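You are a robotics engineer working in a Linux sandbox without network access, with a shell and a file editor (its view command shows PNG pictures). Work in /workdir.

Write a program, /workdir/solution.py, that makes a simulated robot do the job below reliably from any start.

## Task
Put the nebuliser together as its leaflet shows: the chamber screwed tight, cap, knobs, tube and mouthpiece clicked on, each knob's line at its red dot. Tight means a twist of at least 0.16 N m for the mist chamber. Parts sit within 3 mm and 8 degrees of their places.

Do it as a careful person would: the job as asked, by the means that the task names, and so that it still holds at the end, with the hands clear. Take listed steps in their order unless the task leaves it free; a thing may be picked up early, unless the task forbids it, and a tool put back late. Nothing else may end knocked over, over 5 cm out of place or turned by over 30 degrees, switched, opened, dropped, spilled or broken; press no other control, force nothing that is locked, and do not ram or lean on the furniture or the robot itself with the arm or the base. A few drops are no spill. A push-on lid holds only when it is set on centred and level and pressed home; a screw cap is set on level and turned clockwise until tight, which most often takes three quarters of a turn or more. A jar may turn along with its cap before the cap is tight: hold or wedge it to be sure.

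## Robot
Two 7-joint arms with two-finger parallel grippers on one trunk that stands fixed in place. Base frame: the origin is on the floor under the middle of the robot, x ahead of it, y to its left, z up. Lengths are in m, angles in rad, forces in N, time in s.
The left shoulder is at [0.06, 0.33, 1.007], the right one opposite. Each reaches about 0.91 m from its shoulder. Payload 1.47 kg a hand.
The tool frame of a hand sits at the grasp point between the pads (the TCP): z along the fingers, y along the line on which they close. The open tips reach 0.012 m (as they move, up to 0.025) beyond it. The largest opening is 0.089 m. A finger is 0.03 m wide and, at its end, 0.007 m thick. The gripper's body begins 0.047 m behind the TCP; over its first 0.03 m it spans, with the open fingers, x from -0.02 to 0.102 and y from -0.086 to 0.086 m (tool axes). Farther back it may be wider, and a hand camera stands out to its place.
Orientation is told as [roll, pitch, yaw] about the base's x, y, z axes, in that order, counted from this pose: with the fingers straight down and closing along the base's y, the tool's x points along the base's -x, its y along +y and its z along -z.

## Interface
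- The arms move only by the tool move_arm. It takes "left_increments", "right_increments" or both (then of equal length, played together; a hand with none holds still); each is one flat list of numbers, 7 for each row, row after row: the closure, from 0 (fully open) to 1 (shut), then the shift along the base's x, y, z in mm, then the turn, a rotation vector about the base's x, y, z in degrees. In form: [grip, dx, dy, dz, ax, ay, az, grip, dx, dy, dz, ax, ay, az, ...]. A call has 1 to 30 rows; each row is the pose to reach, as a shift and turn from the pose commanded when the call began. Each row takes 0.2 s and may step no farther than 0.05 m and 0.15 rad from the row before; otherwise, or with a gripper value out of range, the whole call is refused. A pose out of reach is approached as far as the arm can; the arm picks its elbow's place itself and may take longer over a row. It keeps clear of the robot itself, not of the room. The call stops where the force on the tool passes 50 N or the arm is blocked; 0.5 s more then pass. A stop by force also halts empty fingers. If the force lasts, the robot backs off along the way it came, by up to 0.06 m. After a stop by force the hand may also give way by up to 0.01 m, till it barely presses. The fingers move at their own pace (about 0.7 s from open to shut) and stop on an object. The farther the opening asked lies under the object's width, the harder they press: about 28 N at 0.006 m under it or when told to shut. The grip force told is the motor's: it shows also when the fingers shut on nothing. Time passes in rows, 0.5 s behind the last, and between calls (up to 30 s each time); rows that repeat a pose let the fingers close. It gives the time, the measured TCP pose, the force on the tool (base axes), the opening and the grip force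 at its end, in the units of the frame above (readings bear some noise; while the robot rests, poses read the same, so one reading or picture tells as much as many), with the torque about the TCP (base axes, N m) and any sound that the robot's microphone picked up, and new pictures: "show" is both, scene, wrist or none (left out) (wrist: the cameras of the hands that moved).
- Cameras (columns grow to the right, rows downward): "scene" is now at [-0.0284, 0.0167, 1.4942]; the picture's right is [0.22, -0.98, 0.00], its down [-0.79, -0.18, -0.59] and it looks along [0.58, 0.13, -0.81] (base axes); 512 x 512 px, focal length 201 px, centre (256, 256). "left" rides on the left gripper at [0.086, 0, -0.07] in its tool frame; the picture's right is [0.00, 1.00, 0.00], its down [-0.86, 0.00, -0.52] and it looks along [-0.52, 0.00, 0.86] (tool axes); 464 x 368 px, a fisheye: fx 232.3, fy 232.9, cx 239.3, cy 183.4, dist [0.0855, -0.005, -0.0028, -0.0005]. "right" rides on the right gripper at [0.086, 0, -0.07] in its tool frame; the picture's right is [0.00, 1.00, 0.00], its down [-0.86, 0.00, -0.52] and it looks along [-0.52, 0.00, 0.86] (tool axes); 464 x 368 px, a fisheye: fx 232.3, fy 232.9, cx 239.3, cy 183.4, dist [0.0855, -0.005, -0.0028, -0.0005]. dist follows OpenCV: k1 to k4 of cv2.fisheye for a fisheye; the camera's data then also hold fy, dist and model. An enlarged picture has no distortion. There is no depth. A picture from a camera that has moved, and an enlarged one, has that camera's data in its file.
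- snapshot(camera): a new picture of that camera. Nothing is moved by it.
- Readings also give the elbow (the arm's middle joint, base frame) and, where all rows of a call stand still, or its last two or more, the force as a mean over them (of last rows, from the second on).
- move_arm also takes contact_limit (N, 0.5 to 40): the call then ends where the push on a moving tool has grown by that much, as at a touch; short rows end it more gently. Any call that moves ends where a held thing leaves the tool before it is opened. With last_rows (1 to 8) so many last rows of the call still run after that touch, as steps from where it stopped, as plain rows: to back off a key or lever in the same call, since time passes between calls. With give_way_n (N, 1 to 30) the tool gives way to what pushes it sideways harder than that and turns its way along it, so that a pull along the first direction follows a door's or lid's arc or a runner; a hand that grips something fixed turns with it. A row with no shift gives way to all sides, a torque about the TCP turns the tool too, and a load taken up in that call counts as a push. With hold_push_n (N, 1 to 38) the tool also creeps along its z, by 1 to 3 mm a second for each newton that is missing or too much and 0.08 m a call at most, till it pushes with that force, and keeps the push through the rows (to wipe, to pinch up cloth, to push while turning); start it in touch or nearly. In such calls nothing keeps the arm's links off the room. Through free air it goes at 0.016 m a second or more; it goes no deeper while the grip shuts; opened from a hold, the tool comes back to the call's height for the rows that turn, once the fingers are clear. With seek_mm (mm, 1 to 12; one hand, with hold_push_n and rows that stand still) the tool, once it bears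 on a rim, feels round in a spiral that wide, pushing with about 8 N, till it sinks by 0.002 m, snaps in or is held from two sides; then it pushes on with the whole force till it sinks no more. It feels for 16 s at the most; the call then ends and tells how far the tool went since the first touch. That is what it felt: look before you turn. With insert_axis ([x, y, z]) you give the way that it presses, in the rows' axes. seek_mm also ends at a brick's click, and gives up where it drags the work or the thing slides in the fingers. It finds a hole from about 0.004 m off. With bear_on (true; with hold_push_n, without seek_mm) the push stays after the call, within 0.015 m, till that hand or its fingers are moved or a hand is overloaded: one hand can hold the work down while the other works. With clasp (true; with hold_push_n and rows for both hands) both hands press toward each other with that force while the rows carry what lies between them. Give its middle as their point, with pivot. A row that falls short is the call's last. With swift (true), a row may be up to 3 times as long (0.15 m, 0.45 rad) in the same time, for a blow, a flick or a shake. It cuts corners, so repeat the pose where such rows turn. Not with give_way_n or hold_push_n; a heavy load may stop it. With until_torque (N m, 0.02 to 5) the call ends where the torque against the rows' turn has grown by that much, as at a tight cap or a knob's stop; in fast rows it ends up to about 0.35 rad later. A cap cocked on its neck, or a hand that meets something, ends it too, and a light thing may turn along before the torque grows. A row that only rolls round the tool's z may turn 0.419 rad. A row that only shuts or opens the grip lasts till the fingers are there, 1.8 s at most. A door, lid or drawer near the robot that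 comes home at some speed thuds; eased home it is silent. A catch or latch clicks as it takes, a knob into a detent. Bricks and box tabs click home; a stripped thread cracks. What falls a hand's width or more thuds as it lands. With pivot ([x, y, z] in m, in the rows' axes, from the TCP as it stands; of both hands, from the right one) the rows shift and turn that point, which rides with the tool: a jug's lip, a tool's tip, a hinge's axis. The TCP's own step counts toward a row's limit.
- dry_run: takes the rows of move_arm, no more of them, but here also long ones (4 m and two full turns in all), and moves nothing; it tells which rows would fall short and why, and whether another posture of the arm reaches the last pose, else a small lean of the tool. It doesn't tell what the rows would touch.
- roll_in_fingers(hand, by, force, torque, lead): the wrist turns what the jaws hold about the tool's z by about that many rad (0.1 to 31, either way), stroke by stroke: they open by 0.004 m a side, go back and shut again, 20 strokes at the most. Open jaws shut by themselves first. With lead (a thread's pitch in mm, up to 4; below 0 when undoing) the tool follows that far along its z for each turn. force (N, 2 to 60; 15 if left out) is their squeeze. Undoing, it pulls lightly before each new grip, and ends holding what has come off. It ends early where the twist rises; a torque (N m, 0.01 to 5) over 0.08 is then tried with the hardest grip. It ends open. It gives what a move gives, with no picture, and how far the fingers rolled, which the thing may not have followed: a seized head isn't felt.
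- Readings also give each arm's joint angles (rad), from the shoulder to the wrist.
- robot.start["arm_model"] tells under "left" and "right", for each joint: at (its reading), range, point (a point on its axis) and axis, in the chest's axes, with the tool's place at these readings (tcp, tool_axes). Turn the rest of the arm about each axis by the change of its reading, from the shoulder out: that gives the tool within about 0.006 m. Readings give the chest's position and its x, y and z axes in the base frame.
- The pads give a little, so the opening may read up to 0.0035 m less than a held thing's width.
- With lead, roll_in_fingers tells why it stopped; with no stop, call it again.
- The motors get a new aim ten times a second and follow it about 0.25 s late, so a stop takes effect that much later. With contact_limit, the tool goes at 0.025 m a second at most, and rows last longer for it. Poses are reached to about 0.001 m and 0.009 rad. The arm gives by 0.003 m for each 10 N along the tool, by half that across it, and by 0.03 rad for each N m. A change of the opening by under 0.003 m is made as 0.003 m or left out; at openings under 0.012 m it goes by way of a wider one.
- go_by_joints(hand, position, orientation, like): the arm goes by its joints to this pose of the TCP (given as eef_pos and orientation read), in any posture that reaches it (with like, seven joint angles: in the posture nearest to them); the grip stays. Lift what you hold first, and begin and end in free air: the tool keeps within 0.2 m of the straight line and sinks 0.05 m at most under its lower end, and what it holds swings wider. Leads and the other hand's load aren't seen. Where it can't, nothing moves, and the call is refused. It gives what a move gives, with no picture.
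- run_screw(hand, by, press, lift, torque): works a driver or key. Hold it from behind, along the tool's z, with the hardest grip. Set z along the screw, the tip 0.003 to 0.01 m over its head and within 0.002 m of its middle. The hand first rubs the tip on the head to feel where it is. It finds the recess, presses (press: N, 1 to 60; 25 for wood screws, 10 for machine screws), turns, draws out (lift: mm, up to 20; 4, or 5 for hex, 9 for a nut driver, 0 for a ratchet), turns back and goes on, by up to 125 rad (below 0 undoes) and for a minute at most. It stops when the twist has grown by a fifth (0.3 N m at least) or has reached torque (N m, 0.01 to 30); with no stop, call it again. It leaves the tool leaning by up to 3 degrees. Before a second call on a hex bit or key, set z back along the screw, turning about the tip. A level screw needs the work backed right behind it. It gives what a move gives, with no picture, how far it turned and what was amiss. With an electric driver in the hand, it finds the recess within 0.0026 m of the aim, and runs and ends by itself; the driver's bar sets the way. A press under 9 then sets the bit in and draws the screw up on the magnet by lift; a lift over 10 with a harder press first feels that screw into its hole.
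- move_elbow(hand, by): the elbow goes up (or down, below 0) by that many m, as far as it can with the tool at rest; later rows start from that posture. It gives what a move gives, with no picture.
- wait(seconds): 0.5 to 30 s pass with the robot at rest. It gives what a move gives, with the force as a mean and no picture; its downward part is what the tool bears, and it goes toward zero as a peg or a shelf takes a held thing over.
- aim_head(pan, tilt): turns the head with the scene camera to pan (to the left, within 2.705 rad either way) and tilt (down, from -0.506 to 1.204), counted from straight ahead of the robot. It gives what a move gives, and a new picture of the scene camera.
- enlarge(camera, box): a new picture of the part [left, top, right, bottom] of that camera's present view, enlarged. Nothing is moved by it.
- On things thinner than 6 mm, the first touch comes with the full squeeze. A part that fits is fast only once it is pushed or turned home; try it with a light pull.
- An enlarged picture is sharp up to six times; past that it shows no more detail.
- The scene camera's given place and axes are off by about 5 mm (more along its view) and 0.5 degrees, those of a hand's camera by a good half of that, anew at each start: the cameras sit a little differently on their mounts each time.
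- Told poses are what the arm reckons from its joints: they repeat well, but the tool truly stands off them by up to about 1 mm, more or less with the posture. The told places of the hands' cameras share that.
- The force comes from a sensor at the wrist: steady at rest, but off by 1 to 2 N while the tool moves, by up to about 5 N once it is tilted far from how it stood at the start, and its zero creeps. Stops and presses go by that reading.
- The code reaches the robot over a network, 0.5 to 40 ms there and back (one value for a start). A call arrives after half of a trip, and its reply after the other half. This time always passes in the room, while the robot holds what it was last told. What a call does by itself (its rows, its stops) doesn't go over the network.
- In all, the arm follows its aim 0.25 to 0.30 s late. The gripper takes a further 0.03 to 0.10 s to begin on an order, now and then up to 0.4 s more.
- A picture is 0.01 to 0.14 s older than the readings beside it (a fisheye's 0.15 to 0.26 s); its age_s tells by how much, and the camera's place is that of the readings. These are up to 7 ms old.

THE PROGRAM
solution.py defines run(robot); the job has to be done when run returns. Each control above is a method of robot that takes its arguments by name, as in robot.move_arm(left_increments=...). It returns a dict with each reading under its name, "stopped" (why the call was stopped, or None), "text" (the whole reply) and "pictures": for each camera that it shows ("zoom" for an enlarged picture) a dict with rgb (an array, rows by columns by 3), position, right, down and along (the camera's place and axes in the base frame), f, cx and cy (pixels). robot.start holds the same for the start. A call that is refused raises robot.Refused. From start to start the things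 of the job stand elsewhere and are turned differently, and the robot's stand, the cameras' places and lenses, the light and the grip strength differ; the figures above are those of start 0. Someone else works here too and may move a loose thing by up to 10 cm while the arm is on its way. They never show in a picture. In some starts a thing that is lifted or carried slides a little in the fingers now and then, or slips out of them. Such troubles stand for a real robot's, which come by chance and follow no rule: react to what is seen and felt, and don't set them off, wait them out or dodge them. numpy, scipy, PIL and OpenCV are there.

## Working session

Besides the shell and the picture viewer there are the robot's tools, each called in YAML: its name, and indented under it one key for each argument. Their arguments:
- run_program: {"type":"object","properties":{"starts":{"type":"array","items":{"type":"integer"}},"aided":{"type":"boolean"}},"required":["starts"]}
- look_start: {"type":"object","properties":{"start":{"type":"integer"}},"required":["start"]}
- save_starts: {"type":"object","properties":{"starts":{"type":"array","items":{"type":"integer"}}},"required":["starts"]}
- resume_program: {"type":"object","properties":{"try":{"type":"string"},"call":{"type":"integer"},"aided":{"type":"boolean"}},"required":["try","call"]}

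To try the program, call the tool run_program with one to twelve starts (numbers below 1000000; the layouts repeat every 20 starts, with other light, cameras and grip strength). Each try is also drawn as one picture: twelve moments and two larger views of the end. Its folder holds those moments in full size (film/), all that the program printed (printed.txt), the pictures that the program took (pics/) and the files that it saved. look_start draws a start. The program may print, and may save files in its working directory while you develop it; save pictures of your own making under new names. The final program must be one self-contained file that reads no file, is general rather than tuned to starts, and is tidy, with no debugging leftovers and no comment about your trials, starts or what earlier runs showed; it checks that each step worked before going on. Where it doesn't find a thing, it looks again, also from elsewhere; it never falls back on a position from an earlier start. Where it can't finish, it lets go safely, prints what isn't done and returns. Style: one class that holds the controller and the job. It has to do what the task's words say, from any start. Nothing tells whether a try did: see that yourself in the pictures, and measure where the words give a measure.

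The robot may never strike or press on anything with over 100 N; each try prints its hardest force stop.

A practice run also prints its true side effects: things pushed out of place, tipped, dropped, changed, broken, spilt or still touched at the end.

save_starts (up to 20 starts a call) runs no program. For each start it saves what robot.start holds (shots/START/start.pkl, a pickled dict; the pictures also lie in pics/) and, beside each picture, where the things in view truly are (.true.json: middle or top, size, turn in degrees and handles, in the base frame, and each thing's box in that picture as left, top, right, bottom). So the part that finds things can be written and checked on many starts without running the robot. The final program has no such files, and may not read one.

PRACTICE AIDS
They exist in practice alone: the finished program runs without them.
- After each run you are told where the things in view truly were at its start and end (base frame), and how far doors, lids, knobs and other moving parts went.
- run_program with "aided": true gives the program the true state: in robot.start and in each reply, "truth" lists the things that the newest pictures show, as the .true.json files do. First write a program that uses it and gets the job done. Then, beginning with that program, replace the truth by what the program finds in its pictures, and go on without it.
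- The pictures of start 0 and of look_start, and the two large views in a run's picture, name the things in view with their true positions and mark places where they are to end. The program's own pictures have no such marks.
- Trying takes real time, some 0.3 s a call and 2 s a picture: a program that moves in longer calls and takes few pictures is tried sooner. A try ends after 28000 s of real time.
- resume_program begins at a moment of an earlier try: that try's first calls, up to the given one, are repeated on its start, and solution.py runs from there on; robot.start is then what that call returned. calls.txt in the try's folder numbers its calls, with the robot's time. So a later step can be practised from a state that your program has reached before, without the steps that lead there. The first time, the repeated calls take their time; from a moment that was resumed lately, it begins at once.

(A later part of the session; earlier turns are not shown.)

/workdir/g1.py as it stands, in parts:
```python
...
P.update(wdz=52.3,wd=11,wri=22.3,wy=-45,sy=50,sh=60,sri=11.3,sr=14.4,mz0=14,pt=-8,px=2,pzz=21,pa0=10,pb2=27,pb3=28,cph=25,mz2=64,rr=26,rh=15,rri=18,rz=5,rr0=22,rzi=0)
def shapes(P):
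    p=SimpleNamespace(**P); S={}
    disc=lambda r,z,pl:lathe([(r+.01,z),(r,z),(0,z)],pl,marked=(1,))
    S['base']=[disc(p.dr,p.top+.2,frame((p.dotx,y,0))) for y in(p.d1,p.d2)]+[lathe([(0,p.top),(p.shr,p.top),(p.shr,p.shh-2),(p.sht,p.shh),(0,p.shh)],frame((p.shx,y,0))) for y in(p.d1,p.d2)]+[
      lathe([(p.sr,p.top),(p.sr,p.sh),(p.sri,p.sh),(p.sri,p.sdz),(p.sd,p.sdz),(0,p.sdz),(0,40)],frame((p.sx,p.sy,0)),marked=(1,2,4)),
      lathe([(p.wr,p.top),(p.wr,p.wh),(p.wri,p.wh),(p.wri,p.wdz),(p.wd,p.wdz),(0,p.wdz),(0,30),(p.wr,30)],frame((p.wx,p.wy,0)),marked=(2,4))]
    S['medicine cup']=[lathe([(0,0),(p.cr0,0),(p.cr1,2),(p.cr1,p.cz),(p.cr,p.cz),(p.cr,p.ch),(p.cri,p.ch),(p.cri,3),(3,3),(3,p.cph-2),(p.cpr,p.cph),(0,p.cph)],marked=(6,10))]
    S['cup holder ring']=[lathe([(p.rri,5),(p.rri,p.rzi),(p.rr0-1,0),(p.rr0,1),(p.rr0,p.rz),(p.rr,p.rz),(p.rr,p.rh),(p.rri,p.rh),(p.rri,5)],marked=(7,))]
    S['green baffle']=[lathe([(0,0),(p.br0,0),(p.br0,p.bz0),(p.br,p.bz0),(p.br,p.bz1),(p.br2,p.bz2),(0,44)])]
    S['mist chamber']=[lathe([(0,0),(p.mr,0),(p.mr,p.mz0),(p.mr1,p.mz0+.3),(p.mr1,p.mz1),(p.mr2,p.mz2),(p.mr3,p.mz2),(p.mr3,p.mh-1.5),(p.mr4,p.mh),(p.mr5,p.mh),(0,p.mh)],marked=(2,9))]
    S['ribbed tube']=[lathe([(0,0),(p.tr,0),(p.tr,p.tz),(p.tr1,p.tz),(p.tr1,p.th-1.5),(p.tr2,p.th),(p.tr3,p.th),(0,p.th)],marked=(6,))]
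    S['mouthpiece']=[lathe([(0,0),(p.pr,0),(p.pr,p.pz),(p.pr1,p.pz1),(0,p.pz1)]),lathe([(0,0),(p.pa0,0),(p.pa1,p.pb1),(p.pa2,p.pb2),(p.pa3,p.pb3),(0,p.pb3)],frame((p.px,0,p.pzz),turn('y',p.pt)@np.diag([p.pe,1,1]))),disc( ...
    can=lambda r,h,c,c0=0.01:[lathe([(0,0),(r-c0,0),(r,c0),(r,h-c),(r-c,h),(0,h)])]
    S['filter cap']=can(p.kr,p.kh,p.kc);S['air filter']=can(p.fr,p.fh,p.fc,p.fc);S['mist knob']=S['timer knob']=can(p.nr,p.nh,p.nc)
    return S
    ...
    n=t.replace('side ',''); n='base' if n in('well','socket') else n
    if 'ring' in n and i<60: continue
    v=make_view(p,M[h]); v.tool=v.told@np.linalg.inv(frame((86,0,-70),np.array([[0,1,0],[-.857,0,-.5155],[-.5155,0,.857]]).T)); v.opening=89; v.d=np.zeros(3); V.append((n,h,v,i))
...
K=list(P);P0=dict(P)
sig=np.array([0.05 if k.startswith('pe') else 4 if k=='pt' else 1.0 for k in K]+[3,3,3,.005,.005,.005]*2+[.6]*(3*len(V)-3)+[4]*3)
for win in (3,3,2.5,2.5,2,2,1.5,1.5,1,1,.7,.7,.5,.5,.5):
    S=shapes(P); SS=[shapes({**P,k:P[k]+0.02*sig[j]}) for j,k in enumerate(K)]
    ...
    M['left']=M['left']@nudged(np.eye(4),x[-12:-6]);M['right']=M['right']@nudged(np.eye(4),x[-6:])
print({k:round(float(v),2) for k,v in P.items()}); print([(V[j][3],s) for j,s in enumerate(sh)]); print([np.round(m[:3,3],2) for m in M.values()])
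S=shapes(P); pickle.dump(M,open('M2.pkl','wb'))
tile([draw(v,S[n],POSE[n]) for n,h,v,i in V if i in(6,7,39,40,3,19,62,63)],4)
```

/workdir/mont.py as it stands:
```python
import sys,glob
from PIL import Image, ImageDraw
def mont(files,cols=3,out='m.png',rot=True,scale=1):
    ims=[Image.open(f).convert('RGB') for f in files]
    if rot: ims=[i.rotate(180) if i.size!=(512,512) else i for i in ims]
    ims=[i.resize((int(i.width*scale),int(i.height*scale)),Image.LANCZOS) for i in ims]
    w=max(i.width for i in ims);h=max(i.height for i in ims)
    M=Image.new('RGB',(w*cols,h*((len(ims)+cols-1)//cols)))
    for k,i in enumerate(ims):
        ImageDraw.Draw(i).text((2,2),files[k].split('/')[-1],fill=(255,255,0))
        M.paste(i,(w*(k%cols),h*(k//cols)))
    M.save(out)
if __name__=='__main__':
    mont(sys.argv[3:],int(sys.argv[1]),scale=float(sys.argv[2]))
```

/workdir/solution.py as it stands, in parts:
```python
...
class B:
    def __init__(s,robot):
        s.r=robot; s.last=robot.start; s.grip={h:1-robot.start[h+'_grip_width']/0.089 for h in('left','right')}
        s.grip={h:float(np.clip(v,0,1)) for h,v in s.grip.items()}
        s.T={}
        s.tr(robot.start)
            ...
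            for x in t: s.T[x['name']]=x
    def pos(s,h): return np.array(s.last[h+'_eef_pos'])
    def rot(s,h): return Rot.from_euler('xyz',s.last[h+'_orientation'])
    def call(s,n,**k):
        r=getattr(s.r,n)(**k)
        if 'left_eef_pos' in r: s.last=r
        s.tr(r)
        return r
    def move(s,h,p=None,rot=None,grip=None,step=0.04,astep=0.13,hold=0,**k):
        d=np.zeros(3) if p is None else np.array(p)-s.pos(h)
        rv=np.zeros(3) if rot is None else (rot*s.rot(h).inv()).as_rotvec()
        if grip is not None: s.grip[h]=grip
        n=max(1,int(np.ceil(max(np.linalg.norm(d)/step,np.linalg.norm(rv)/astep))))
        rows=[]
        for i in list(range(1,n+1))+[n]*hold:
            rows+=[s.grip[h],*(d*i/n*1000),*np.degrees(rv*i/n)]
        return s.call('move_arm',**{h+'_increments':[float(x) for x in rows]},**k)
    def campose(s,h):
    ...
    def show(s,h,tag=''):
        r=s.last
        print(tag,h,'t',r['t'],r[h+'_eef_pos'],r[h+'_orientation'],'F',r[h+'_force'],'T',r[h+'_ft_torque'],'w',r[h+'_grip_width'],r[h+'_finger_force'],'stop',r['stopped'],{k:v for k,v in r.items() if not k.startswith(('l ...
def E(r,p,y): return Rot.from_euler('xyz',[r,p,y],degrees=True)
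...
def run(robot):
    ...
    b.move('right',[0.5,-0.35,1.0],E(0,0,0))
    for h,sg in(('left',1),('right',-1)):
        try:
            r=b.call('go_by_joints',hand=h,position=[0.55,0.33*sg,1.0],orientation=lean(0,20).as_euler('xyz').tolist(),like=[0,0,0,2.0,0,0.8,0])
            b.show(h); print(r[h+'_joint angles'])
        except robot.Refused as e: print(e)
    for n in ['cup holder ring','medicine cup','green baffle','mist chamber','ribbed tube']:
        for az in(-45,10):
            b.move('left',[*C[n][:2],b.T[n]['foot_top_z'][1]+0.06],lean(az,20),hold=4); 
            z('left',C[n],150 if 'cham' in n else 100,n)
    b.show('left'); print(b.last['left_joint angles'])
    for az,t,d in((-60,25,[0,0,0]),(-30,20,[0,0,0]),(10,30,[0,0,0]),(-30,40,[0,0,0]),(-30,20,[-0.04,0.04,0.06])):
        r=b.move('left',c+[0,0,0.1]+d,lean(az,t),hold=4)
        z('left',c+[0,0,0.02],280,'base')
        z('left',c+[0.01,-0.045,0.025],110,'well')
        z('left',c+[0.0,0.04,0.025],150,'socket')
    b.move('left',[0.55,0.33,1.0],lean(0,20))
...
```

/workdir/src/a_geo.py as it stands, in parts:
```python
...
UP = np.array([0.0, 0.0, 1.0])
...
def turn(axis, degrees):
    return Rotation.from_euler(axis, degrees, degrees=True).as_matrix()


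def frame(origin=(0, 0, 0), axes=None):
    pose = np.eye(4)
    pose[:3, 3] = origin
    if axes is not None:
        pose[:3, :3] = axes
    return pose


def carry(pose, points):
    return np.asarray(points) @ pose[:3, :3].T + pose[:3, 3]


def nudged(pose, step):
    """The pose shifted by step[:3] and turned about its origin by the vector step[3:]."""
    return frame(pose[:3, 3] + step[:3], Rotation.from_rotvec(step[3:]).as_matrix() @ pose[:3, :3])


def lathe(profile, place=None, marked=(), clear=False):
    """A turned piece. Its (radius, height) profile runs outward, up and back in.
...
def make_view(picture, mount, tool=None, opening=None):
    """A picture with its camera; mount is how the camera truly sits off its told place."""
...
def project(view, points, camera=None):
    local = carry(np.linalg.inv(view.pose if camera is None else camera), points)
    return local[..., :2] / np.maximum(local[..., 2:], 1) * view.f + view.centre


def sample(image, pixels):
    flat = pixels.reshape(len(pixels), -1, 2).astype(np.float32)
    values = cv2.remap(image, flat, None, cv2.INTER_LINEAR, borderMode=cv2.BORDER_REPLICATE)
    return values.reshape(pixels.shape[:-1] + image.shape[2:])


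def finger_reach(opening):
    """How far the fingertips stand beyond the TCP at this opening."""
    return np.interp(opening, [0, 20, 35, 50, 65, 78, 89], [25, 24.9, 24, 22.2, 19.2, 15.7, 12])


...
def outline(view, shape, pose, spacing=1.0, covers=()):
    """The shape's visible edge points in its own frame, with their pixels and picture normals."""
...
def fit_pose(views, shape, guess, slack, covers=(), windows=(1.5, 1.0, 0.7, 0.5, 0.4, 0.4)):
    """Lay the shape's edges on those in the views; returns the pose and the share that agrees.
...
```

View /workdir/m.png

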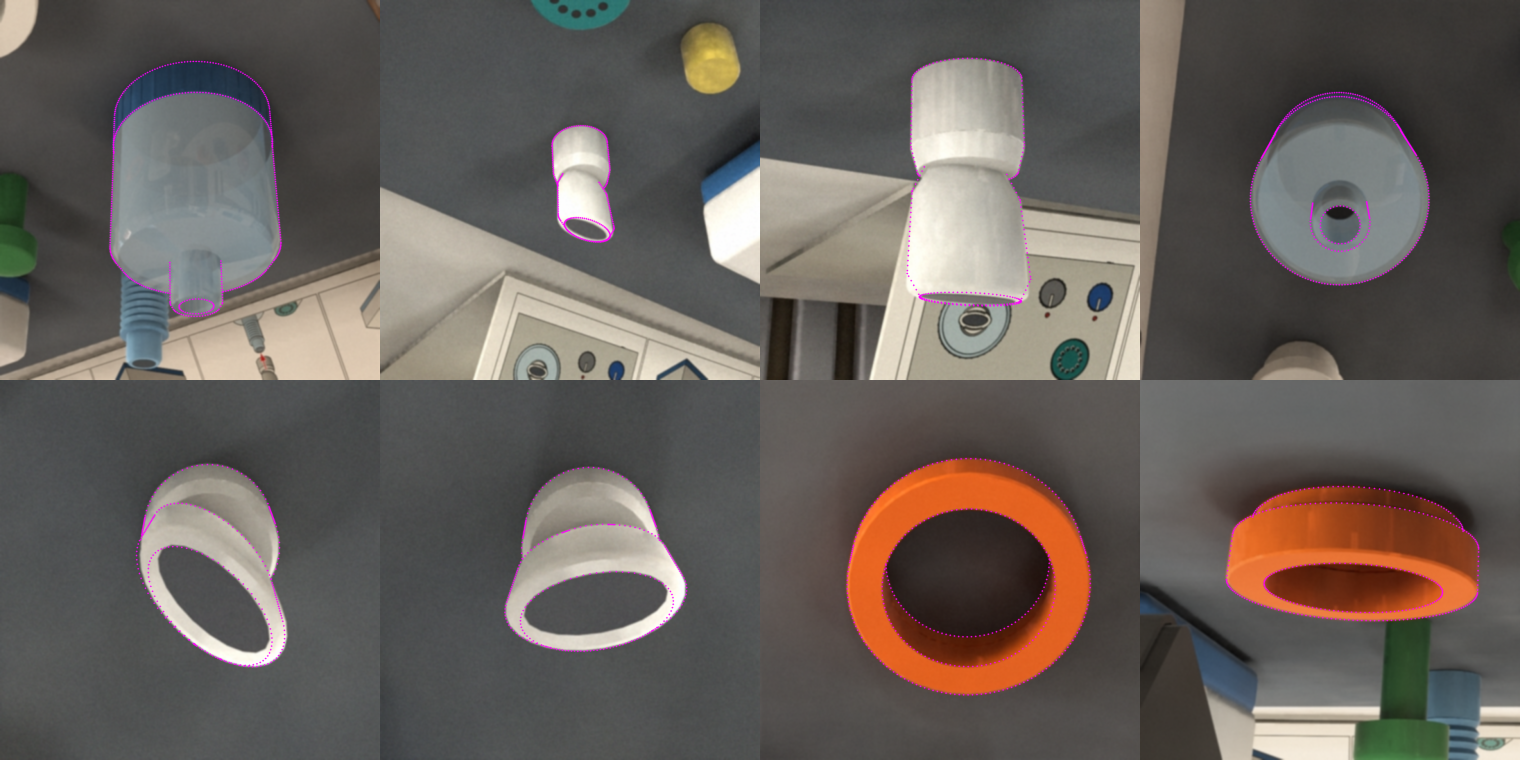

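```bash
cd /workdir; python3 - <<'E'
s=open('g1.py').read()
s=s.replace("def shapes(P):","P.update(pt=0,px=0,pzz=22,pe=.55,pa0=10,pa1=13,pb1=6,pa2=14,pb2=25.5,pa3=13,pb3=27,pa4=11,pe2=.47)\ndef shapes(P):")
s=s.replace("4 if k=='pt' else","1e-3 if k in('pt','px','pzz') else").replace("if 'ring' in n and i<60:","if n not in('mouthpiece',):")
s=s.replace("(3,3,2.5,2.5,2,2,1.5,1.5,1,1,.7,.7,.5,.5,.5)","(1.5,1.5,1,1,.7,.7,.5,.5,.5)").replace("for k,v in P.items()}","for k,v in P.items() if k[0]=='p'}").replace("; pickle.dump(M,open('M2.pkl','wb'))","")
exec(s)
E
cat > src/b_parts.py <<'E'


def disc(radius, height, place=None):
    """A flat round mark."""
    return lathe([(radius + 0.1, height), (radius, height), (0, height)], place, marked=(1,), clear=True)


def oval(ratio):
    return np.diag([ratio, 1, 1, 1])


def shaft(y):
    return lathe([(0, 52), (3, 52), (3, 61.5), (2.2, 63.3), (0, 63.3)], frame((-26, y, 0)))


def part(name, shape, width, pinch, on, seat, entry, fit="loose", period=0):
    """A part: its shape, where it is gripped (width, height) and where its foot ends up.

    entry is how far above its seat it meets its mate; period is the turn after which it
    looks the same again, 0 for a round one.
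    """
    corners = np.vstack([piece.profile for piece in shape if piece.solid.any()])
    return SimpleNamespace(name=name, shape=shape, width=width, pinch=pinch, on=on, seat=seat, entry=entry,
                           fit=fit, period=period, radius=corners[:, 0].max(), height=corners[:, 1].max())


# Frames of the base and the parts: origin under the middle of the foot, z up, x toward the base's back.
BASE = [
    disc(1.85, 52.2, frame((-8, 64, 0))), disc(1.85, 52.2, frame((-8, 18, 0))), shaft(64), shaft(18),
    lathe([(14.5, 52), (14.5, 60), (11.4, 60), (11.4, 52)], frame((28, 50, 0)), marked=(1, 2)),
    lathe([(26.4, 52), (26.4, 68), (22.4, 68), (22.4, 52)], frame((0, -45, 0)), marked=(2,)),
    disc(7.9, 52.5, frame((28, 50, 0))), disc(11, 52.5, frame((0, -45, 0))),
]
KNOB = [lathe([(0, 0), (12, 0), (12, 15.6), (11, 16.6), (0, 16.6)]),
        lathe([(0, 2), (1.2, 2), (1.2, 11.5), (0, 11.5)], frame((0, 0, 16.9), turn("y", 90)) @ oval(0.2), clear=True)]
PARTS = {item.name: item for item in [
    part("air filter", [lathe([(0, 0), (9.3, 0), (11, 1.8), (11, 20), (9.7, 21.3), (0, 21.3)])],
         width=22, pinch=12, on="base", seat=(28, 50, 52), entry=8),
    part("filter cap", [lathe([(0, 0), (18, 0), (18, 23.7), (17, 24.7), (0, 24.7)])],
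         width=36, pinch=10, on="base", seat=(28, 50, 52), entry=21.3, fit="click"),
    part("mist knob", KNOB, width=24, pinch=6, on="base", seat=(-26, 64, 52), entry=11.5, fit="click", period=360),
    part("timer knob", KNOB, width=24, pinch=6, on="base", seat=(-26, 18, 52), entry=11.5, fit="click", period=360),
    part("cup holder ring", [lathe([(18.4, 5), (18.4, 0), (20.5, 0), (22, 1.5), (22, 5), (25.8, 5), (25.8, 14.7),
                                    (18.4, 14.7), (18.4, 5)], marked=(7,))],
         width=51.6, pinch=8, on="base", seat=(0, -45, 63), entry=5),
    part("medicine cup", [lathe([(0, 0), (16.2, 0), (18, 2), (18, 22.3), (23, 22.3), (23, 31), (15, 31), (15, 3),
                                 (3, 3), (3, 24.8), (2, 26.8), (0, 26.8)], marked=(6, 10))],
         width=46, pinch=25, on="base", seat=(0, -45, 55.4), entry=22.3),
    part("green baffle", [lathe([(0, 0), (6.6, 0), (6.6, 31.2), (13.5, 31.2), (13.5, 40.5), (5.7, 43.7), (0, 44)])],
         width=27, pinch=28, on="base", seat=(0, -45, 58.4), entry=24),
    part("mist chamber", [lathe([(0, 0), (30.2, 0), (30.2, 14), (30, 14.3), (30, 58.1), (26.9, 62.3), (9, 62.3),
                                 (9, 78.5), (8, 80), (6, 80), (0, 80)], marked=(2, 9))],
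         width=60, pinch=35, on="base", seat=(0, -45, 52), entry=50, fit="screw"),
    part("ribbed tube", [lathe([(0, 0), (12.5, 0), (12.5, 47.6), (9, 47.6), (9, 61), (7.3, 62.7), (6, 62.7),
                                (0, 62.7)], marked=(6,))],
         width=25, pinch=22, on="mist chamber", seat=(0, 0, 62.3), entry=17.7, fit="click"),
    part("mouthpiece", [lathe([(0, 0), (12.6, 0), (12.6, 16), (11.2, 22), (0, 22)]),
                        lathe([(0, 22), (10, 22), (13, 28), (14, 47.5), (13, 49), (0, 49)], oval(0.55)),
                        disc(11, 49.1, oval(0.47))],
         width=27.5, pinch=30, on="ribbed tube", seat=(0, 0, 47.6), entry=15, fit="click", period=180),
]}
E
cat >> src/a_geo.py <<'E'


def edge_field(view, blur):
    """Per pixel, how clearly (up to 1) and across which direction the colour changes."""
    soft = cv2.GaussianBlur(view.rgb, (0, 0), blur)
    across, down = (cv2.Sobel(soft, cv2.CV_32F, *order) * blur / 8 for order in ((1, 0), (0, 1)))
    tensor = np.dstack([(across * across).sum(axis=2), (across * down).sum(axis=2), (down * down).sum(axis=2)])
    power = tensor[..., 0] + tensor[..., 2]
    around = cv2.dilate(power, np.ones((2 * int(1.5 * blur) + 1,) * 2))
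    return np.dstack([tensor[..., 0] - tensor[..., 2], 2 * tensor[..., 1]]) / (around + 9)[..., None]


def best_pose(view, shape, guesses, shifts, blur, covers=()):
    """Of the guessed poses, each moved by each shift, the one whose edges the view shows best."""
    scale = view.f / np.linalg.norm(guesses[0][:3, 3] - view.pose[:3, 3])
    field = edge_field(view, max(blur * scale, 0.8))
    best = guesses[0], -1.0
    for guess in guesses:
        points, _, normals = outline(view, shape, guess, 2.5, covers)
        if len(points) < 8:
            continue
        pixels = project(view, carry(guess, points) + shifts[:, None])
        wanted = np.column_stack([normals[:, 0] ** 2 - normals[:, 1] ** 2, 2 * normals[:, 0] * normals[:, 1]])
        scores = (sample(field, pixels) * wanted).sum(axis=2).mean(axis=1)
        if scores.max() > best[1]:
            best = frame(shifts[scores.argmax()]) @ guess, scores.max()
    return best


def grid(reach, step, first=(1, 0, 0), second=(0, 1, 0)):
    """Shifts that cover a square in the plane of two directions."""
    ticks = np.arange(-reach, reach + step / 2, step)
    return np.stack(np.meshgrid(ticks, ticks), axis=-1).reshape(-1, 2) @ np.array([first, second], float)


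def heading(pose):
    """The bearing of a pose's x axis, in degrees."""
    return np.degrees(np.arctan2(pose[1, 0], pose[0, 0]))


def slant(pose):
    """How far a pose's z axis is off the vertical, in degrees."""
    return np.degrees(np.arccos(np.clip(pose[2, 2], -1, 1)))


def wrapped(angle, period=360):
    return (angle + period / 2) % period - period / 2


def leaning(point, bearing, tilt, opening):
    """The tool pose with the fingertips at the point, leaning toward the bearing, the camera ahead of them."""
    axes = turn("z", bearing) @ turn("y", -tilt) @ np.diag([1.0, -1, -1])
    return frame(point - axes @ [-3, 0, finger_reach(opening)], axes)


def raised(pose, height):
    return frame(height * UP) @ pose
E
cat > src/c0.py <<'E'


class Ctl:
    def __init__(self, robot):
        self.robot = robot
        self.state = robot.start
        self.opening = {h: robot.start[h+'_grip_width']*1000 for h in ('left','right')}
        self.mount = {h: np.eye(4) for h in ('left','right','scene')}
        self.lens = {}
        for hand in ('left','right'):
            picture = robot.start['pictures'].get(hand) or robot.snapshot(camera=hand)['pictures'][hand]
            self.lens[hand] = (np.linalg.inv(self.tool(hand)) @ make_view(picture, np.eye(4)).told, picture)
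        self.T={}; self.tr(robot.start); self.n=0
    def tr(s,r):
        for x in r.get('truth') or []: s.T[x['name']]=x
    def true(s,n):
        t=s.T[n]; return frame([t['centre'][0]*1000,t['centre'][1]*1000,t['foot_top_z'][0]*1000],turn('z',t['yaw']+90))
    def call(self, control, **arguments):
        reply = getattr(self.robot, control)(**arguments)
        if "left_eef_pos" in reply:
            self.state = reply
        self.tr(reply); self.n+=1
        return reply
    def tool(self, hand):
        axes = Rotation.from_euler("xyz", self.state[hand + "_orientation"]).as_matrix() @ np.diag([-1.0, 1, -1])
        return frame(np.array(self.state[hand + "_eef_pos"]) * 1000, axes)
    def width(self, hand): return self.state[hand + "_grip_width"] * 1000
    def force(self, hand): return np.array(self.state[hand + "_force"])
    def move(self, hand, *poses, opening=None, pace=35, rest=0, **options):
        if opening is not None: self.opening[hand] = opening
        path, last = [], self.tool(hand)
        start = last
        for pose in poses or [last]:
            step = np.r_[pose[:3, 3] - last[:3, 3], Rotation.from_matrix(pose[:3, :3] @ last[:3, :3].T).as_rotvec()]
            count = max(1, int(np.ceil(max(np.linalg.norm(step[:3]) / pace, np.linalg.norm(step[3:]) / 0.12))))
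            path += [nudged(last, step * (i + 1) / count) for i in range(count)]
            last = pose
        path += [last] * rest
        for first in range(0, len(path), 30):
            rows = []
            for pose in path[first:first + 30]:
                spin = Rotation.from_matrix(pose[:3, :3] @ start[:3, :3].T).as_rotvec(degrees=True)
                rows += [np.clip(1 - self.opening[hand] / 89, 0, 1), *(pose[:3, 3] - start[:3, 3]), *spin]
            start = pose
            reply = self.call("move_arm", **{hand + "_increments": [float(v) for v in rows]}, **options)
            if reply["stopped"]: break
        return reply
    def settle(self, hand, pose):
        for _ in range(4):
            if np.linalg.norm(self.tool(hand)[:3, 3] - pose[:3, 3]) < 0.3: break
            self.move(hand, pose, rest=1)
    def look(self, hand, point, radius):
        seat, lens = self.lens[hand]
        local = carry(np.linalg.inv(self.tool(hand) @ seat), point)
        pixel = cv2.fisheye.distortPoints((local[:2] / local[2]).reshape(1, 1, 2), np.array([[lens["f"], 0, lens["cx"]], [0, lens["fy"], lens["cy"]], [0, 0, 1]]), np.array(lens["dist"]))[0, 0]
        size = int(np.clip(2 * radius * lens["f"] / np.linalg.norm(local), 78, 330))
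        left, top = np.clip(pixel - size / 2, 0, np.array(lens["rgb"].shape[1::-1]) - size).astype(int).tolist()
        picture = self.call("enlarge", camera=hand, box=[left, top, left + size, top + size])["pictures"]["zoom"]
        return make_view(picture, self.mount[hand], self.tool(hand), self.width(hand))
    def calibrate(self, hand, base):
        side = 1 if hand == 'left' else -1
        views = []
        for bearing, tilt, back in ((10, 20, 70), (-30, 38, 40), (-30, 10, 100), (-70, 25, 60)):
            middle = carry(base, [0, 0, 55])
            self.move(hand, leaning(middle + turn('z', side * bearing) @ [-back, 0, 55], side * bearing, tilt, 89), opening=89, rest=3)
            views.append(self.look(hand, middle, 90))
        own = []
        for view in views:
            g = [base @ frame(axes=turn('z', a)) for a in np.arange(-3, 3.1, 1.5)]
            pose, score = best_pose(view, BASE, g, grid(15, 1), 1.0)
            pose, share = fit_pose([view], BASE, pose, [3, 3, 5, .01, .01, .03]); own.append(pose)
            print('  cal', round(score,2), round(share,2), np.round(pose[:3,3]-base[:3,3],2))
        marks = np.array([(-8, 64, 52), (-8, 18, 52), (28, 50, 56), (0, -45, 52), (0, -45, 68)], float)
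        seen = [project(view, carry(pose, marks)) for view, pose in zip(views, own)]
        from scipy.optimize import least_squares
        slack = np.array([20, 20, 3, .002, .002, .2, 2.5, 2.5, 2.5, .005, .005, .005])
        def misfit(x):
            step = x * slack
            return np.concatenate([x] + [(project(v, carry(nudged(base, step[:6]), marks), v.told @ nudged(np.eye(4), step[6:])) - s).ravel() / 0.7 for v, s in zip(views, seen)])
        r = least_squares(misfit, np.zeros(12)); step = r.x * slack
        print('  mount', np.round(step[6:9],2), np.round(step[9:]*1000,1), 'base', np.round(step[:3],2), np.round(np.degrees(step[3:6]),2), 'rms', np.std(r.fun[12:])*.7)
        self.mount[hand] = nudged(np.eye(4), step[6:])
        return nudged(base, step[:6] * [1, 1, 1, 0, 0, 1])
    def show(s,h,tag=''):
        r=s.state
        print(s.n,tag,r[h+'_eef_pos'],'F',r[h+'_force'],'T',r[h+'_ft_torque'],'w',r[h+'_grip_width'],r[h+'_finger_force'],r['stopped'] or '',{k:v for k,v in r.items() if not k.startswith(('left_','right_','chest','head')) and 'allow' not in k and k not in('t','text','pictures','truth','stopped')} or '')
    def draw(s,v,items,tag):
        im=cv2.resize(v.rgb.astype(np.uint8),None,fx=2,fy=2)
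        for S,pose in items:
            for u in outline(v,S,pose,1.5)[1]: cv2.circle(im,tuple(np.rint((u*2+.5)*8).astype(int)),10,(255,0,255),-1,cv2.LINE_AA,3)
        cv2.imwrite('d%03d_%s.png'%(s.n,tag.replace(' ','_')),cv2.resize(im,None,fx=.5,fy=.5,interpolation=cv2.INTER_AREA)[:,:,::-1])
def fmt(p): return '%s yaw %.1f slant %.1f'%(np.round(p[:3,3],2),heading(p),slant(p))
E
cat > e3.py <<'E'

def run(robot):
    c=Ctl(robot)
    for h,sg in(('left',1),('right',-1)):
        p=leaning(np.array([550,330*sg,980.]),0,20,89)
        c.call('go_by_joints',hand=h,position=(p[:3,3]/1000).tolist(),orientation=Rotation.from_matrix(p[:3,:3]@np.diag([-1.,1,-1])).as_euler('xyz').tolist(),like=[0,0,0,2.0,0,0.8,0])
    h='right'
    for w,t in((25,0),(25,15),(25,30),(25,45),(50,0),(60,0),(0,0)):
        c.move(h,leaning(np.array([560,-30,768.]),0,t,w),opening=w,rest=3)
        c.move(h,leaning(np.array([560,-30,745.]),0,t,w),pace=1,contact_limit=2)
        print('probe',w,t,round(c.width(h),1),np.round(carry(c.tool(h),[-3,0,finger_reach(w)])[2]-750.8,2),c.force(h))
        if t==0 and w==25: c.show(h)
        c.move(h,raised(c.tool(h),20))
    c.move(h,raised(c.tool(h),100))
    base=c.calibrate(h,c.true('nebuliser base'))
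    placed=[]
    for n in list(PARTS)[:4]:
        P=PARTS[n]; pose=c.true(n); az,tilt=30,27; print('=====',n)
        g=leaning(carry(pose,[0,0,P.pinch]),az,tilt,P.width)
        c.move(h,raised(g,90),raised(g,30),opening=P.width+24,rest=3)
        v=c.look(h,carry(pose,[0,0,P.height*.7]),P.radius+15)
        pose,sc=best_pose(v,P.shape,[pose],grid(10,1),1.0)
        pose,sh=fit_pose([v],P.shape,pose,[3,3,.3,0,0,.2*bool(P.period)]); print('seen',sc,sh,fmt(pose),fmt(c.true(n))); c.draw(v,[(P.shape,pose)],n)
        g=leaning(carry(pose,[0,0,P.pinch]),az,tilt,P.width)
        c.move(h,g,contact_limit=5,rest=1); c.show(h,'down'); c.settle(h,g); print(np.round(c.tool(h)[:3,3]-g[:3,3],2))
        c.move(h,opening=P.width-(3 if P.fit=='loose' else 9),rest=2); c.show(h,'grip')
        hold=np.linalg.inv(c.tool(h))@pose
        seat=base@frame(P.seat); t=seat@np.linalg.inv(hold)
        look=frame(turn('z',az)@[-40,0,P.entry+22])@t
        up=c.tool(h).copy(); up[2,3]=look[2,3]
        c.move(h,up,look,rest=3); c.show(h,'look')
        v=c.look(h,carry(base,[0,0,55]),90); held=c.tool(h)@hold
        b2,sh=fit_pose([v],BASE,base,[2,2,.3,0,0,.02],covers=[(P.shape,held)]+placed); print('base',sh,fmt(b2)); base=b2
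        c.draw(v,[(P.shape,held),(BASE,base)],n)
        seat=base@frame(P.seat); t=seat@np.linalg.inv(hold)
        c.move(h,raised(t,P.entry+22),raised(t,P.entry+4),rest=3); held=c.tool(h)@hold
        v=c.look(h,carry(held,[0,0,P.height*.7]),P.radius+15); R=c.tool(h)[:3,:3]
        sl=np.zeros((6,5)); sl[:3,:3]=R*[1,.4,1]; sl[3:,3]=R[:,1]*.03; sl[3:,4]=held[:3,2]*.05*bool(P.period)
        h2,sh=fit_pose([v],P.shape,held,sl); print('held',sh,fmt(h2),np.round(h2[:3,3]-held[:3,3],2),c.T[n]['centre']); c.draw(v,[(P.shape,h2)],n)
        c.settle(h,raised(t,P.entry+4))
        c.move(h,raised(t,-2),pace=2,contact_limit=3); c.show(h,'touch'); print('gap',np.round(c.tool(h)[:3,3]-t[:3,3],2),c.T[n]['foot_top_z'])
        if P.fit=='click':
            for i in range(10):
                c.move(h,raised(c.tool(h),-2),pace=1,rest=1); c.show(h,'push %s'%np.round(c.tool(h)[:3,3]-t[:3,3],2))
                if c.force(h)[2]>33 or 'click' in c.state['text']: break
            for i in range(3):
                if c.force(h)[2]<2: break
                c.move(h,raised(c.tool(h),c.force(h)[2]*.25)); c.show(h,'ease %s'%np.round(c.tool(h)[:3,3]-t[:3,3],2))
        c.move(h,opening=P.width+12,rest=1)
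        c.move(h,raised(c.tool(h),45),rest=3)
        v=c.look(h,carry(seat,[0,0,P.height*.7]),P.radius+15)
        p2,sh=fit_pose([v],P.shape,seat,[1,1,3,.03,.03,.1*bool(P.period)]); print('placed',sh,fmt(np.linalg.inv(seat)@p2),{k:c.T[n][k] for k in('centre','foot_top_z','yaw','tilt')}); c.draw(v,[(P.shape,p2)],n)
        placed.append((P.shape,seat))
E
cat src/a_geo.py src/b_parts.py src/c0.py e3.py > solution.py
```

```text
{'pr': 12.62, 'pz': 16.4, 'pr1': 11.15, 'pz1': 21.6, 'pt': -0.0, 'px': -0.0, 'pzz': 22.0, 'pe': 0.55, 'pa0': 11.15, 'pa1': 13.13, 'pb1': 5.93, 'pa2': 14.03, 'pb2': 25.05, 'pa3': 12.57, 'pb3': 26.69, 'pa4': 10.99, 'pe2': 0.42}
[(6, 0.95), (7, 0.95), (39, 0.95), (40, 1.0)]
[array([-2.55,  0.77,  2.08]), array([-4.25, -1.46,  0.67])]
```

run_program:
  starts: [0]
  aided: true

```text
start 0: the program ran to its end; ended at 196 s after 138 calls; force stops 0; side effects: none; picture: runs/006_start0/film.png
truly, at the start (base frame, m): nebuliser base middle [0.679, 0.019, 0.785], turned -90.0 degrees; cup holder ring middle [0.585, 0.169, 0.758], turned -90.0 degrees; medicine cup middle [0.586, 0.254, 0.766], turned -90.0 degrees; green baffle middle [0.67, 0.169, 0.773], turned -90.0 degrees; air filter middle [0.668, -0.131, 0.761], turned -90.0 degrees; mist chamber middle [0.691, 0.253, 0.791], turned -90.0 degrees; ribbed tube middle [0.755, 0.173, 0.782], turned -90.0 degrees; mouthpiece middle [0.748, -0.132, 0.775], turned -90.0 degrees; filter cap middle [0.668, -0.201, 0.763], turned -90.0 degrees; mist knob middle [0.588, -0.131, 0.759], turned -90.0 degrees; timer knob middle [0.588, -0.201, 0.759], turned -90.0 degrees; plaster pack middle [0.565, 0.42, 0.748], turned -87.0 degrees; folded green t-shirt middle [0.661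, -0.425, 0.771], turned -89.0 degrees; folded green t-shirt middle [0.66, -0.434, 0.75], turned -91.0 degrees; nebuliser parts board middle [0.669, 0.019, 0.751], turned -90.0 degrees; gauze pack middle [0.64, 0.415, 0.748], turned -94.0 degrees
truly, at the end (base frame, m): nebuliser base middle [0.68, 0.019, 0.785], turned -91.0 degrees; cup holder ring middle [0.586, 0.17, 0.758], turned -90.0 degrees; medicine cup middle [0.586, 0.255, 0.766], turned -90.0 degrees; green baffle middle [0.671, 0.169, 0.773], turned -90.0 degrees; air filter middle [0.709, 0.068, 0.813], turned -91.0 degrees; mist chamber middle [0.691, 0.254, 0.791], turned -90.0 degrees; ribbed tube middle [0.756, 0.173, 0.782], turned -90.0 degrees; mouthpiece middle [0.748, -0.132, 0.775], turned -90.0 degrees; filter cap middle [0.708, 0.069, 0.816], turned -91.0 degrees; mist knob middle [0.654, 0.083, 0.812], turned -90.0 degrees; timer knob middle [0.654, 0.037, 0.813], turned -90.0 degrees; nebuliser parts board middle [0.669, 0.019, 0.751], turned -90.0 degrees; plaster pack middle [0.565, 0.42, 0.748], turned -87.0 degrees; gauze pack middle [0.64, 0.415, 0.748], turned -94.0 degrees; ointment pack middle [0.715, 0.42, 0.748], turned -88.0 degrees; wipe pack middle [0.79, 0.415, 0.748], turned -92.0 degrees
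w 0.0 slant 0.0
112 down [0.5814, -0.2041, 0.7804] F [-0.4, 0.0, -0.1] T [0.02, -0.07, 0.01] w 0.048 0.0  
[ 0.18  0.28 -0.14]
117 grip [0.5808, -0.2041, 0.7806] F [0.2, -0.8, 1.4] T [-0.04, -0.12, -0.01] w 0.024 22.8  
118 look [0.6115, 0.0142, 0.8654] F [-0.4, 0.0, -0.3] T [0.02, -0.07, 0.01] w 0.024 22.1  
base 0.8336484 [679.44  20.02 750.39] yaw -0.6 slant 0.0
held 0.9176436 [653.42  38.72 816.87] yaw 0.4 slant 2.1 [-0.36  0.62 -1.13] [0.653, 0.038, 0.826]
122 touch [0.6468, 0.0338, 0.8343] F [-0.4, -0.2, 0.3] T [0.02, -0.05, 0.01] w 0.024 22.4 stopped in row 9 (right hand): the force on the tool changed by as much as was asked; the commanded pose now lies on the row's line, as far along as the tool got {'stopped in row 9 (right hand)': "the force on the tool changed by as much as was asked; the commanded pose now lies on the row's line, as far along as the tool got"}
gap [ 0.39 -0.35  2.32] [0.805, 0.822]
123 push [ 0.49 -0.35  2.22] [0.6469, 0.0338, 0.8342] F [-1.4, -0.8, 2.8] T [-0.01, -0.04, 0.01] w 0.024 22.2  
124 push [ 0.39 -0.35  2.22] [0.6468, 0.0338, 0.8342] F [-0.9, -0.8, 4.6] T [0.01, -0.04, 0.02] w 0.024 22.3  
125 push [ 0.39 -0.35  2.12] [0.6468, 0.0338, 0.8341] F [-2.1, -1.6, 7.0] T [-0.01, -0.01, 0.01] w 0.024 22.0  
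126 push [ 0.39 -0.35  2.12] [0.6468, 0.0338, 0.8341] F [-3.6, -2.5, 9.6] T [-0.03, -0.01, 0.0] w 0.024 22.2  
127 push [ 0.39 -0.35  2.02] [0.6468, 0.0338, 0.834] F [-5.0, -3.5, 12.2] T [-0.03, 0.01, 0.01] w 0.024 22.0  
128 push [ 0.39 -0.35  1.92] [0.6468, 0.0338, 0.8339] F [-6.3, -4.5, 14.7] T [-0.03, 0.02, 0.0] w 0.024 22.6  
129 push [ 0.39 -0.45  1.62] [0.6468, 0.0337, 0.8336] F [-7.7, -5.4, 16.8] T [-0.02, -0.04, 0.0] w 0.024 21.9  
130 push [0.89 0.15 0.42] [0.6473, 0.0343, 0.8324] F [-7.9, -5.9, 18.0] T [-0.05, -0.01, 0.01] w 0.024 23.1  
131 push [0.99 0.15 0.42] [0.6474, 0.0343, 0.8324] F [-9.5, -7.0, 20.0] T [-0.04, 0.03, 0.03] w 0.024 22.3  
132 push [0.99 0.15 0.42] [0.6474, 0.0343, 0.8324] F [-10.9, -7.7, 22.8] T [-0.13, 0.01, 0.02] w 0.024 22.3  
133 ease [1.19 0.15 0.42] [0.6476, 0.0343, 0.8324] F [-7.2, -5.1, 16.2] T [-0.08, -0.05, 0.03] w 0.024 27.7  
134 ease [1.19 0.15 0.42] [0.6476, 0.0343, 0.8324] F [-2.4, -2.1, 10.4] T [0.01, -0.09, 0.0] w 0.024 27.2  
135 ease [1.09 0.15 0.52] [0.6475, 0.0343, 0.8325] F [-0.2, -0.4, 6.5] T [0.02, -0.11, 0.0] w 0.024 27.6  
placed 0.8649463 [0.79 0.28 1.94] yaw 1.8 slant 2.7 {'centre': [0.654, 0.037, 0.813], 'foot_top_z': [0.805, 0.822], 'yaw': -90.0, 'tilt': 0}
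```

```bash
cd /workdir; sed 's/stopped in row.*/STOP/' runs/006_start0/printed.txt | head -72 | cut -c1-170; python3 mont.py 4 0.8 runs/006_start0/d*.png
```

```text
probe 25 0 25.0 1.11 [-0.3 -0.2  0.2]
4  [0.563, -0.03, 0.7765] F [-0.3, -0.2, 0.2] T [0.01, -0.03, 0.0] w 0.025 0.2 STOP
probe 25 15 25.0 3.97 [-0.1 -0.1  0.1]
probe 25 30 25.0 6.68 [-0.1 -0.1  0.4]
probe 25 45 25.0 8.71 [-0.3  0.   0.4]
probe 50 0 49.9 1.31 [-0.2 -0.4  0.3]
probe 60 0 60.2 1.41 [-0.2 -0.3 -0.1]
probe 0 0 0.0 -0.11 [-0.1 -0.3 -0.4]
  cal 0.56 0.88 [-1.79 -2.02 -1.4 ]
  cal 0.56 0.9 [ 0.12 -2.18 -1.66]
  cal 0.58 0.93 [ 0.17 -2.52 -0.69]
  cal 0.59 0.94 [ 1.72 -1.97 -1.05]
  mount [-1.8  -1.72 -0.72] [-2.2 -1.2 -3. ] base [ 0.11  0.06 -0.68] [ 0.   -0.   -0.41] rms 0.1976058743169538
===== air filter
seen 0.8113287019800718 1.0 [ 668.1  -130.66  750.45] yaw 0.0 slant 0.0 [ 668. -131.  751.] yaw 0.0 slant 0.0
35 down [0.6603, -0.135, 0.785] F [0.0, -0.1, -0.4] T [0.05, -0.03, 0.02] w 0.0454 0.0  
[-0.07  0.05 -0.39]
40 grip [0.6615, -0.1349, 0.7853] F [-0.2, 0.0, -0.4] T [0.02, -0.05, 0.01] w 0.0195 2.4  
41 look [0.6656, 0.0446, 0.8675] F [-0.3, -0.2, -0.4] T [0.05, -0.07, 0.02] w 0.0195 2.9  
base 0.8967885 [679.1   19.05 750.12] yaw -0.5 slant 0.0
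held 0.7692308 [707.75  68.83 813.27] yaw -0.6 slant 2.2 [ 0.04 -0.2  -0.78] [0.708, 0.068, 0.825]
45 touch [0.7006, 0.065, 0.8401] F [-0.4, 0.0, 0.0] T [0.03, -0.02, 0.02] w 0.0195 2.7 STOP
gap [-0.32  0.39  3.13] [0.806, 0.827]
placed 0.899789 [0.22 0.53 6.12] yaw -0.1 slant 4.4 {'centre': [0.708, 0.068, 0.813], 'foot_top_z': [0.803, 0.824], 'yaw': -90.0, 'tilt': 0}
===== filter cap
seen 0.8163081996150194 0.99893 [ 667.83 -200.71  751.03] yaw 0.0 slant 0.0 [ 668. -201.  751.] yaw 0.0 slant 0.0
51 down [0.6603, -0.2056, 0.7836] F [-0.2, 0.0, -0.3] T [0.03, -0.05, 0.01] w 0.0595 0.1  
[ 0.25 -0.31  0.53]
56 grip [0.6611, -0.205, 0.7844] F [-0.1, 0.0, -0.1] T [0.02, -0.05, 0.01] w 0.0358 24.1  
57 look [0.6657, 0.045, 0.8787] F [-0.1, 0.0, -0.5] T [0.03, -0.06, 0.01] w 0.0358 23.8  
base 0.85272956 [678.81  19.56 750.28] yaw -0.5 slant 0.0
held 0.9948352 [707.5   69.31 826.95] yaw -0.5 slant 0.1 [-0.12  0.19 -0.75] [0.708, 0.068, 0.84]
65 touch [0.7009, 0.0646, 0.8376] F [-0.1, 0.2, 0.4] T [0.0, -0.05, 0.01] w 0.0358 24.0 STOP
gap [ 0.42 -0.48  1.95] [0.804, 0.829]
66 push [ 0.62 -0.28  1.85] [0.7011, 0.0648, 0.8375] F [-0.6, -0.2, 2.5] T [-0.01, -0.06, 0.01] w 0.0358 23.4  
67 push [ 0.72 -0.08  1.75] [0.7012, 0.065, 0.8374] F [-2.1, -1.2, 4.7] T [-0.02, -0.02, 0.02] w 0.0358 23.9  
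68 push [ 0.52 -0.08  1.75] [0.701, 0.065, 0.8374] F [-1.5, -1.2, 6.4] T [-0.03, -0.04, 0.01] w 0.0358 24.2  
69 push [0.62 0.02 1.65] [0.7011, 0.0651, 0.8373] F [-3.0, -2.4, 8.5] T [-0.03, -0.04, 0.01] w 0.0358 24.0  
70 push [0.62 0.02 1.65] [0.7011, 0.0651, 0.8373] F [-4.3, -3.2, 10.6] T [-0.04, -0.01, 0.0] w 0.0358 23.7  
71 push [0.82 0.12 1.65] [0.7013, 0.0652, 0.8373] F [-5.6, -4.0, 12.9] T [-0.07, 0.01, 0.0] w 0.0358 23.8  
72 push [0.92 0.22 1.55] [0.7014, 0.0653, 0.8372] F [-7.1, -5.1, 15.1] T [-0.07, 0.0, 0.0] w 0.0358 24.0  
73 push [0.42 0.02 0.65] [0.7009, 0.0651, 0.8363] F [-10.0, -6.9, 16.1] T [-0.03, -0.06, 0.0] w 0.0358 24.4  {'heard': 'snap'}
74 push [0.62 0.02 0.65] [0.7011, 0.0651, 0.8363] F [-11.3, -7.4, 18.2] T [-0.09, 0.03, 0.0] w 0.0358 24.0  
75 push [0.62 0.12 0.45] [0.7011, 0.0652, 0.8361] F [-10.4, -7.1, 19.5] T [-0.07, -0.03, -0.02] w 0.0358 24.3  
76 ease [0.72 0.12 0.45] [0.7012, 0.0652, 0.8361] F [-7.7, -5.3, 15.1] T [-0.03, -0.08, -0.01] w 0.0358 23.5  
77 ease [0.72 0.12 0.45] [0.7012, 0.0652, 0.8361] F [-5.1, -3.6, 10.6] T [0.02, -0.13, -0.01] w 0.0358 24.1  
78 ease [0.82 0.22 0.55] [0.7013, 0.0653, 0.8362] F [-2.8, -2.1, 7.2] T [0.05, -0.15, 0.0] w 0.0358 23.9  
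placed 0.88206565 [0.71 0.09 0.4 ] yaw -0.0 slant 0.2 {'centre': [0.708, 0.069, 0.816], 'foot_top_z': [0.803, 0.828], 'yaw': -91.0, 'tilt': 0}
===== mist knob
seen 0.6671278465437276 0.87238234 [ 588.47 -129.91  751.12] yaw -0.3 slant 0.0 [ 588. -131.  751.] yaw 0.0 slant 0.0
84 down [0.5814, -0.1342, 0.7806] F [-0.2, 0.0, -0.4] T [0.02, -0.05, 0.02] w 0.048 0.1  
[ 0.21 -0.03  0.14]
87 grip [0.5802, -0.1344, 0.7807] F [-0.5, -0.4, 0.3] T [0.03, -0.05, 0.02] w 0.024 22.2  
88 look [0.6111, 0.0597, 0.865] F [-0.3, 0.1, -0.5] T [0.01, -0.08, -0.01] w 0.024 22.4  
base 0.76148945 [679.46  19.29 750.32] yaw -0.6 slant 0.0
held 0.90215105 [653.32  83.82 818.44] yaw -1.9 slant 2.2 [-0.59  0.5   0.92] [0.653, 0.083, 0.826]
93 touch [0.646, 0.0793, 0.8341] F [-0.4, 0.1, 0.6] T [0.02, -0.06, 0.0] w 0.024 22.1 STOP
gap [0.19 0.21 2.2 ] [0.805, 0.822]
94 push [0.49 0.41 2.1 ] [0.6463, 0.0795, 0.834] F [-0.6, -0.4, 2.7] T [0.02, -0.05, 0.0] w 0.024 22.5  
95 push [0.59 0.41 2.1 ] [0.6464, 0.0795, 0.834] F [-2.6, -1.9, 5.5] T [0.0, -0.03, 0.0] w 0.024 22.6  
96 push [0.49 0.31 2.  ] [0.6463, 0.0794, 0.8339] F [-2.0, -2.0, 6.9] T [-0.01, -0.04, 0.0] w 0.024 22.5  
97 push [0.59 0.41 2.  ] [0.6464, 0.0795, 0.8339] F [-5.5, -4.2, 10.2] T [-0.04, -0.01, -0.01] w 0.024 22.5  
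98 push [0.59 0.41 1.9 ] [0.6464, 0.0795, 0.8338] F [-4.8, -4.2, 11.9] T [-0.05, -0.01, -0.01] w 0.024 22.6  
99 push [0.59 0.41 1.8 ] [0.6464, 0.0795, 0.8337] F [-6.1, -5.3, 14.2] T [-0.03, -0.03, -0.01] w 0.024 22.6  
100 push [0.69 0.31 0.4 ] [0.6465, 0.0794, 0.8323] F [-7.0, -6.0, 15.1] T [-0.02, -0.06, -0.01] w 0.024 22.3  {'heard': 'snap'}
101 push [0.69 0.31 0.4 ] [0.6465, 0.0794, 0.8323] F [-7.4, -6.4, 16.5] T [-0.03, 0.01, 0.01] w 0.024 23.1  
102 push [0.79 0.31 0.4 ] [0.6466, 0.0794, 0.8323] F [-8.7, -7.4, 19.0] T [-0.04, 0.08, 0.0] w 0.024 22.9  
103 push [0.79 0.31 0.4 ] [0.6466, 0.0794, 0.8323] F [-9.8, -8.4, 21.5] T [-0.03, 0.14, 0.04] w 0.024 22.7  
104 ease [0.79 0.31 0.4 ] [0.6466, 0.0794, 0.8323] F [-6.6, -5.7, 15.5] T [0.03, 0.06, -0.01] w 0.024 22.7  
105 ease [0.89 0.41 0.4 ] [0.6467, 0.0795, 0.8323] F [-4.1, -3.7, 10.5] T [0.06, -0.05, -0.02] w 0.024 23.1  
106 ease [0.89 0.41 0.4 ] [0.6467, 0.0795, 0.8323] F [-2.7, -2.6, 8.2] T [0.11, -0.04, -0.03] w 0.024 22.3  
placed 0.83940434 [0.45 0.27 0.24] yaw 1.5 slant 2.2 {'centre': [0.654, 0.083, 0.812], 'foot_top_z': [0.803, 0.82], 'yaw': -90.0, 'tilt': 0}
```

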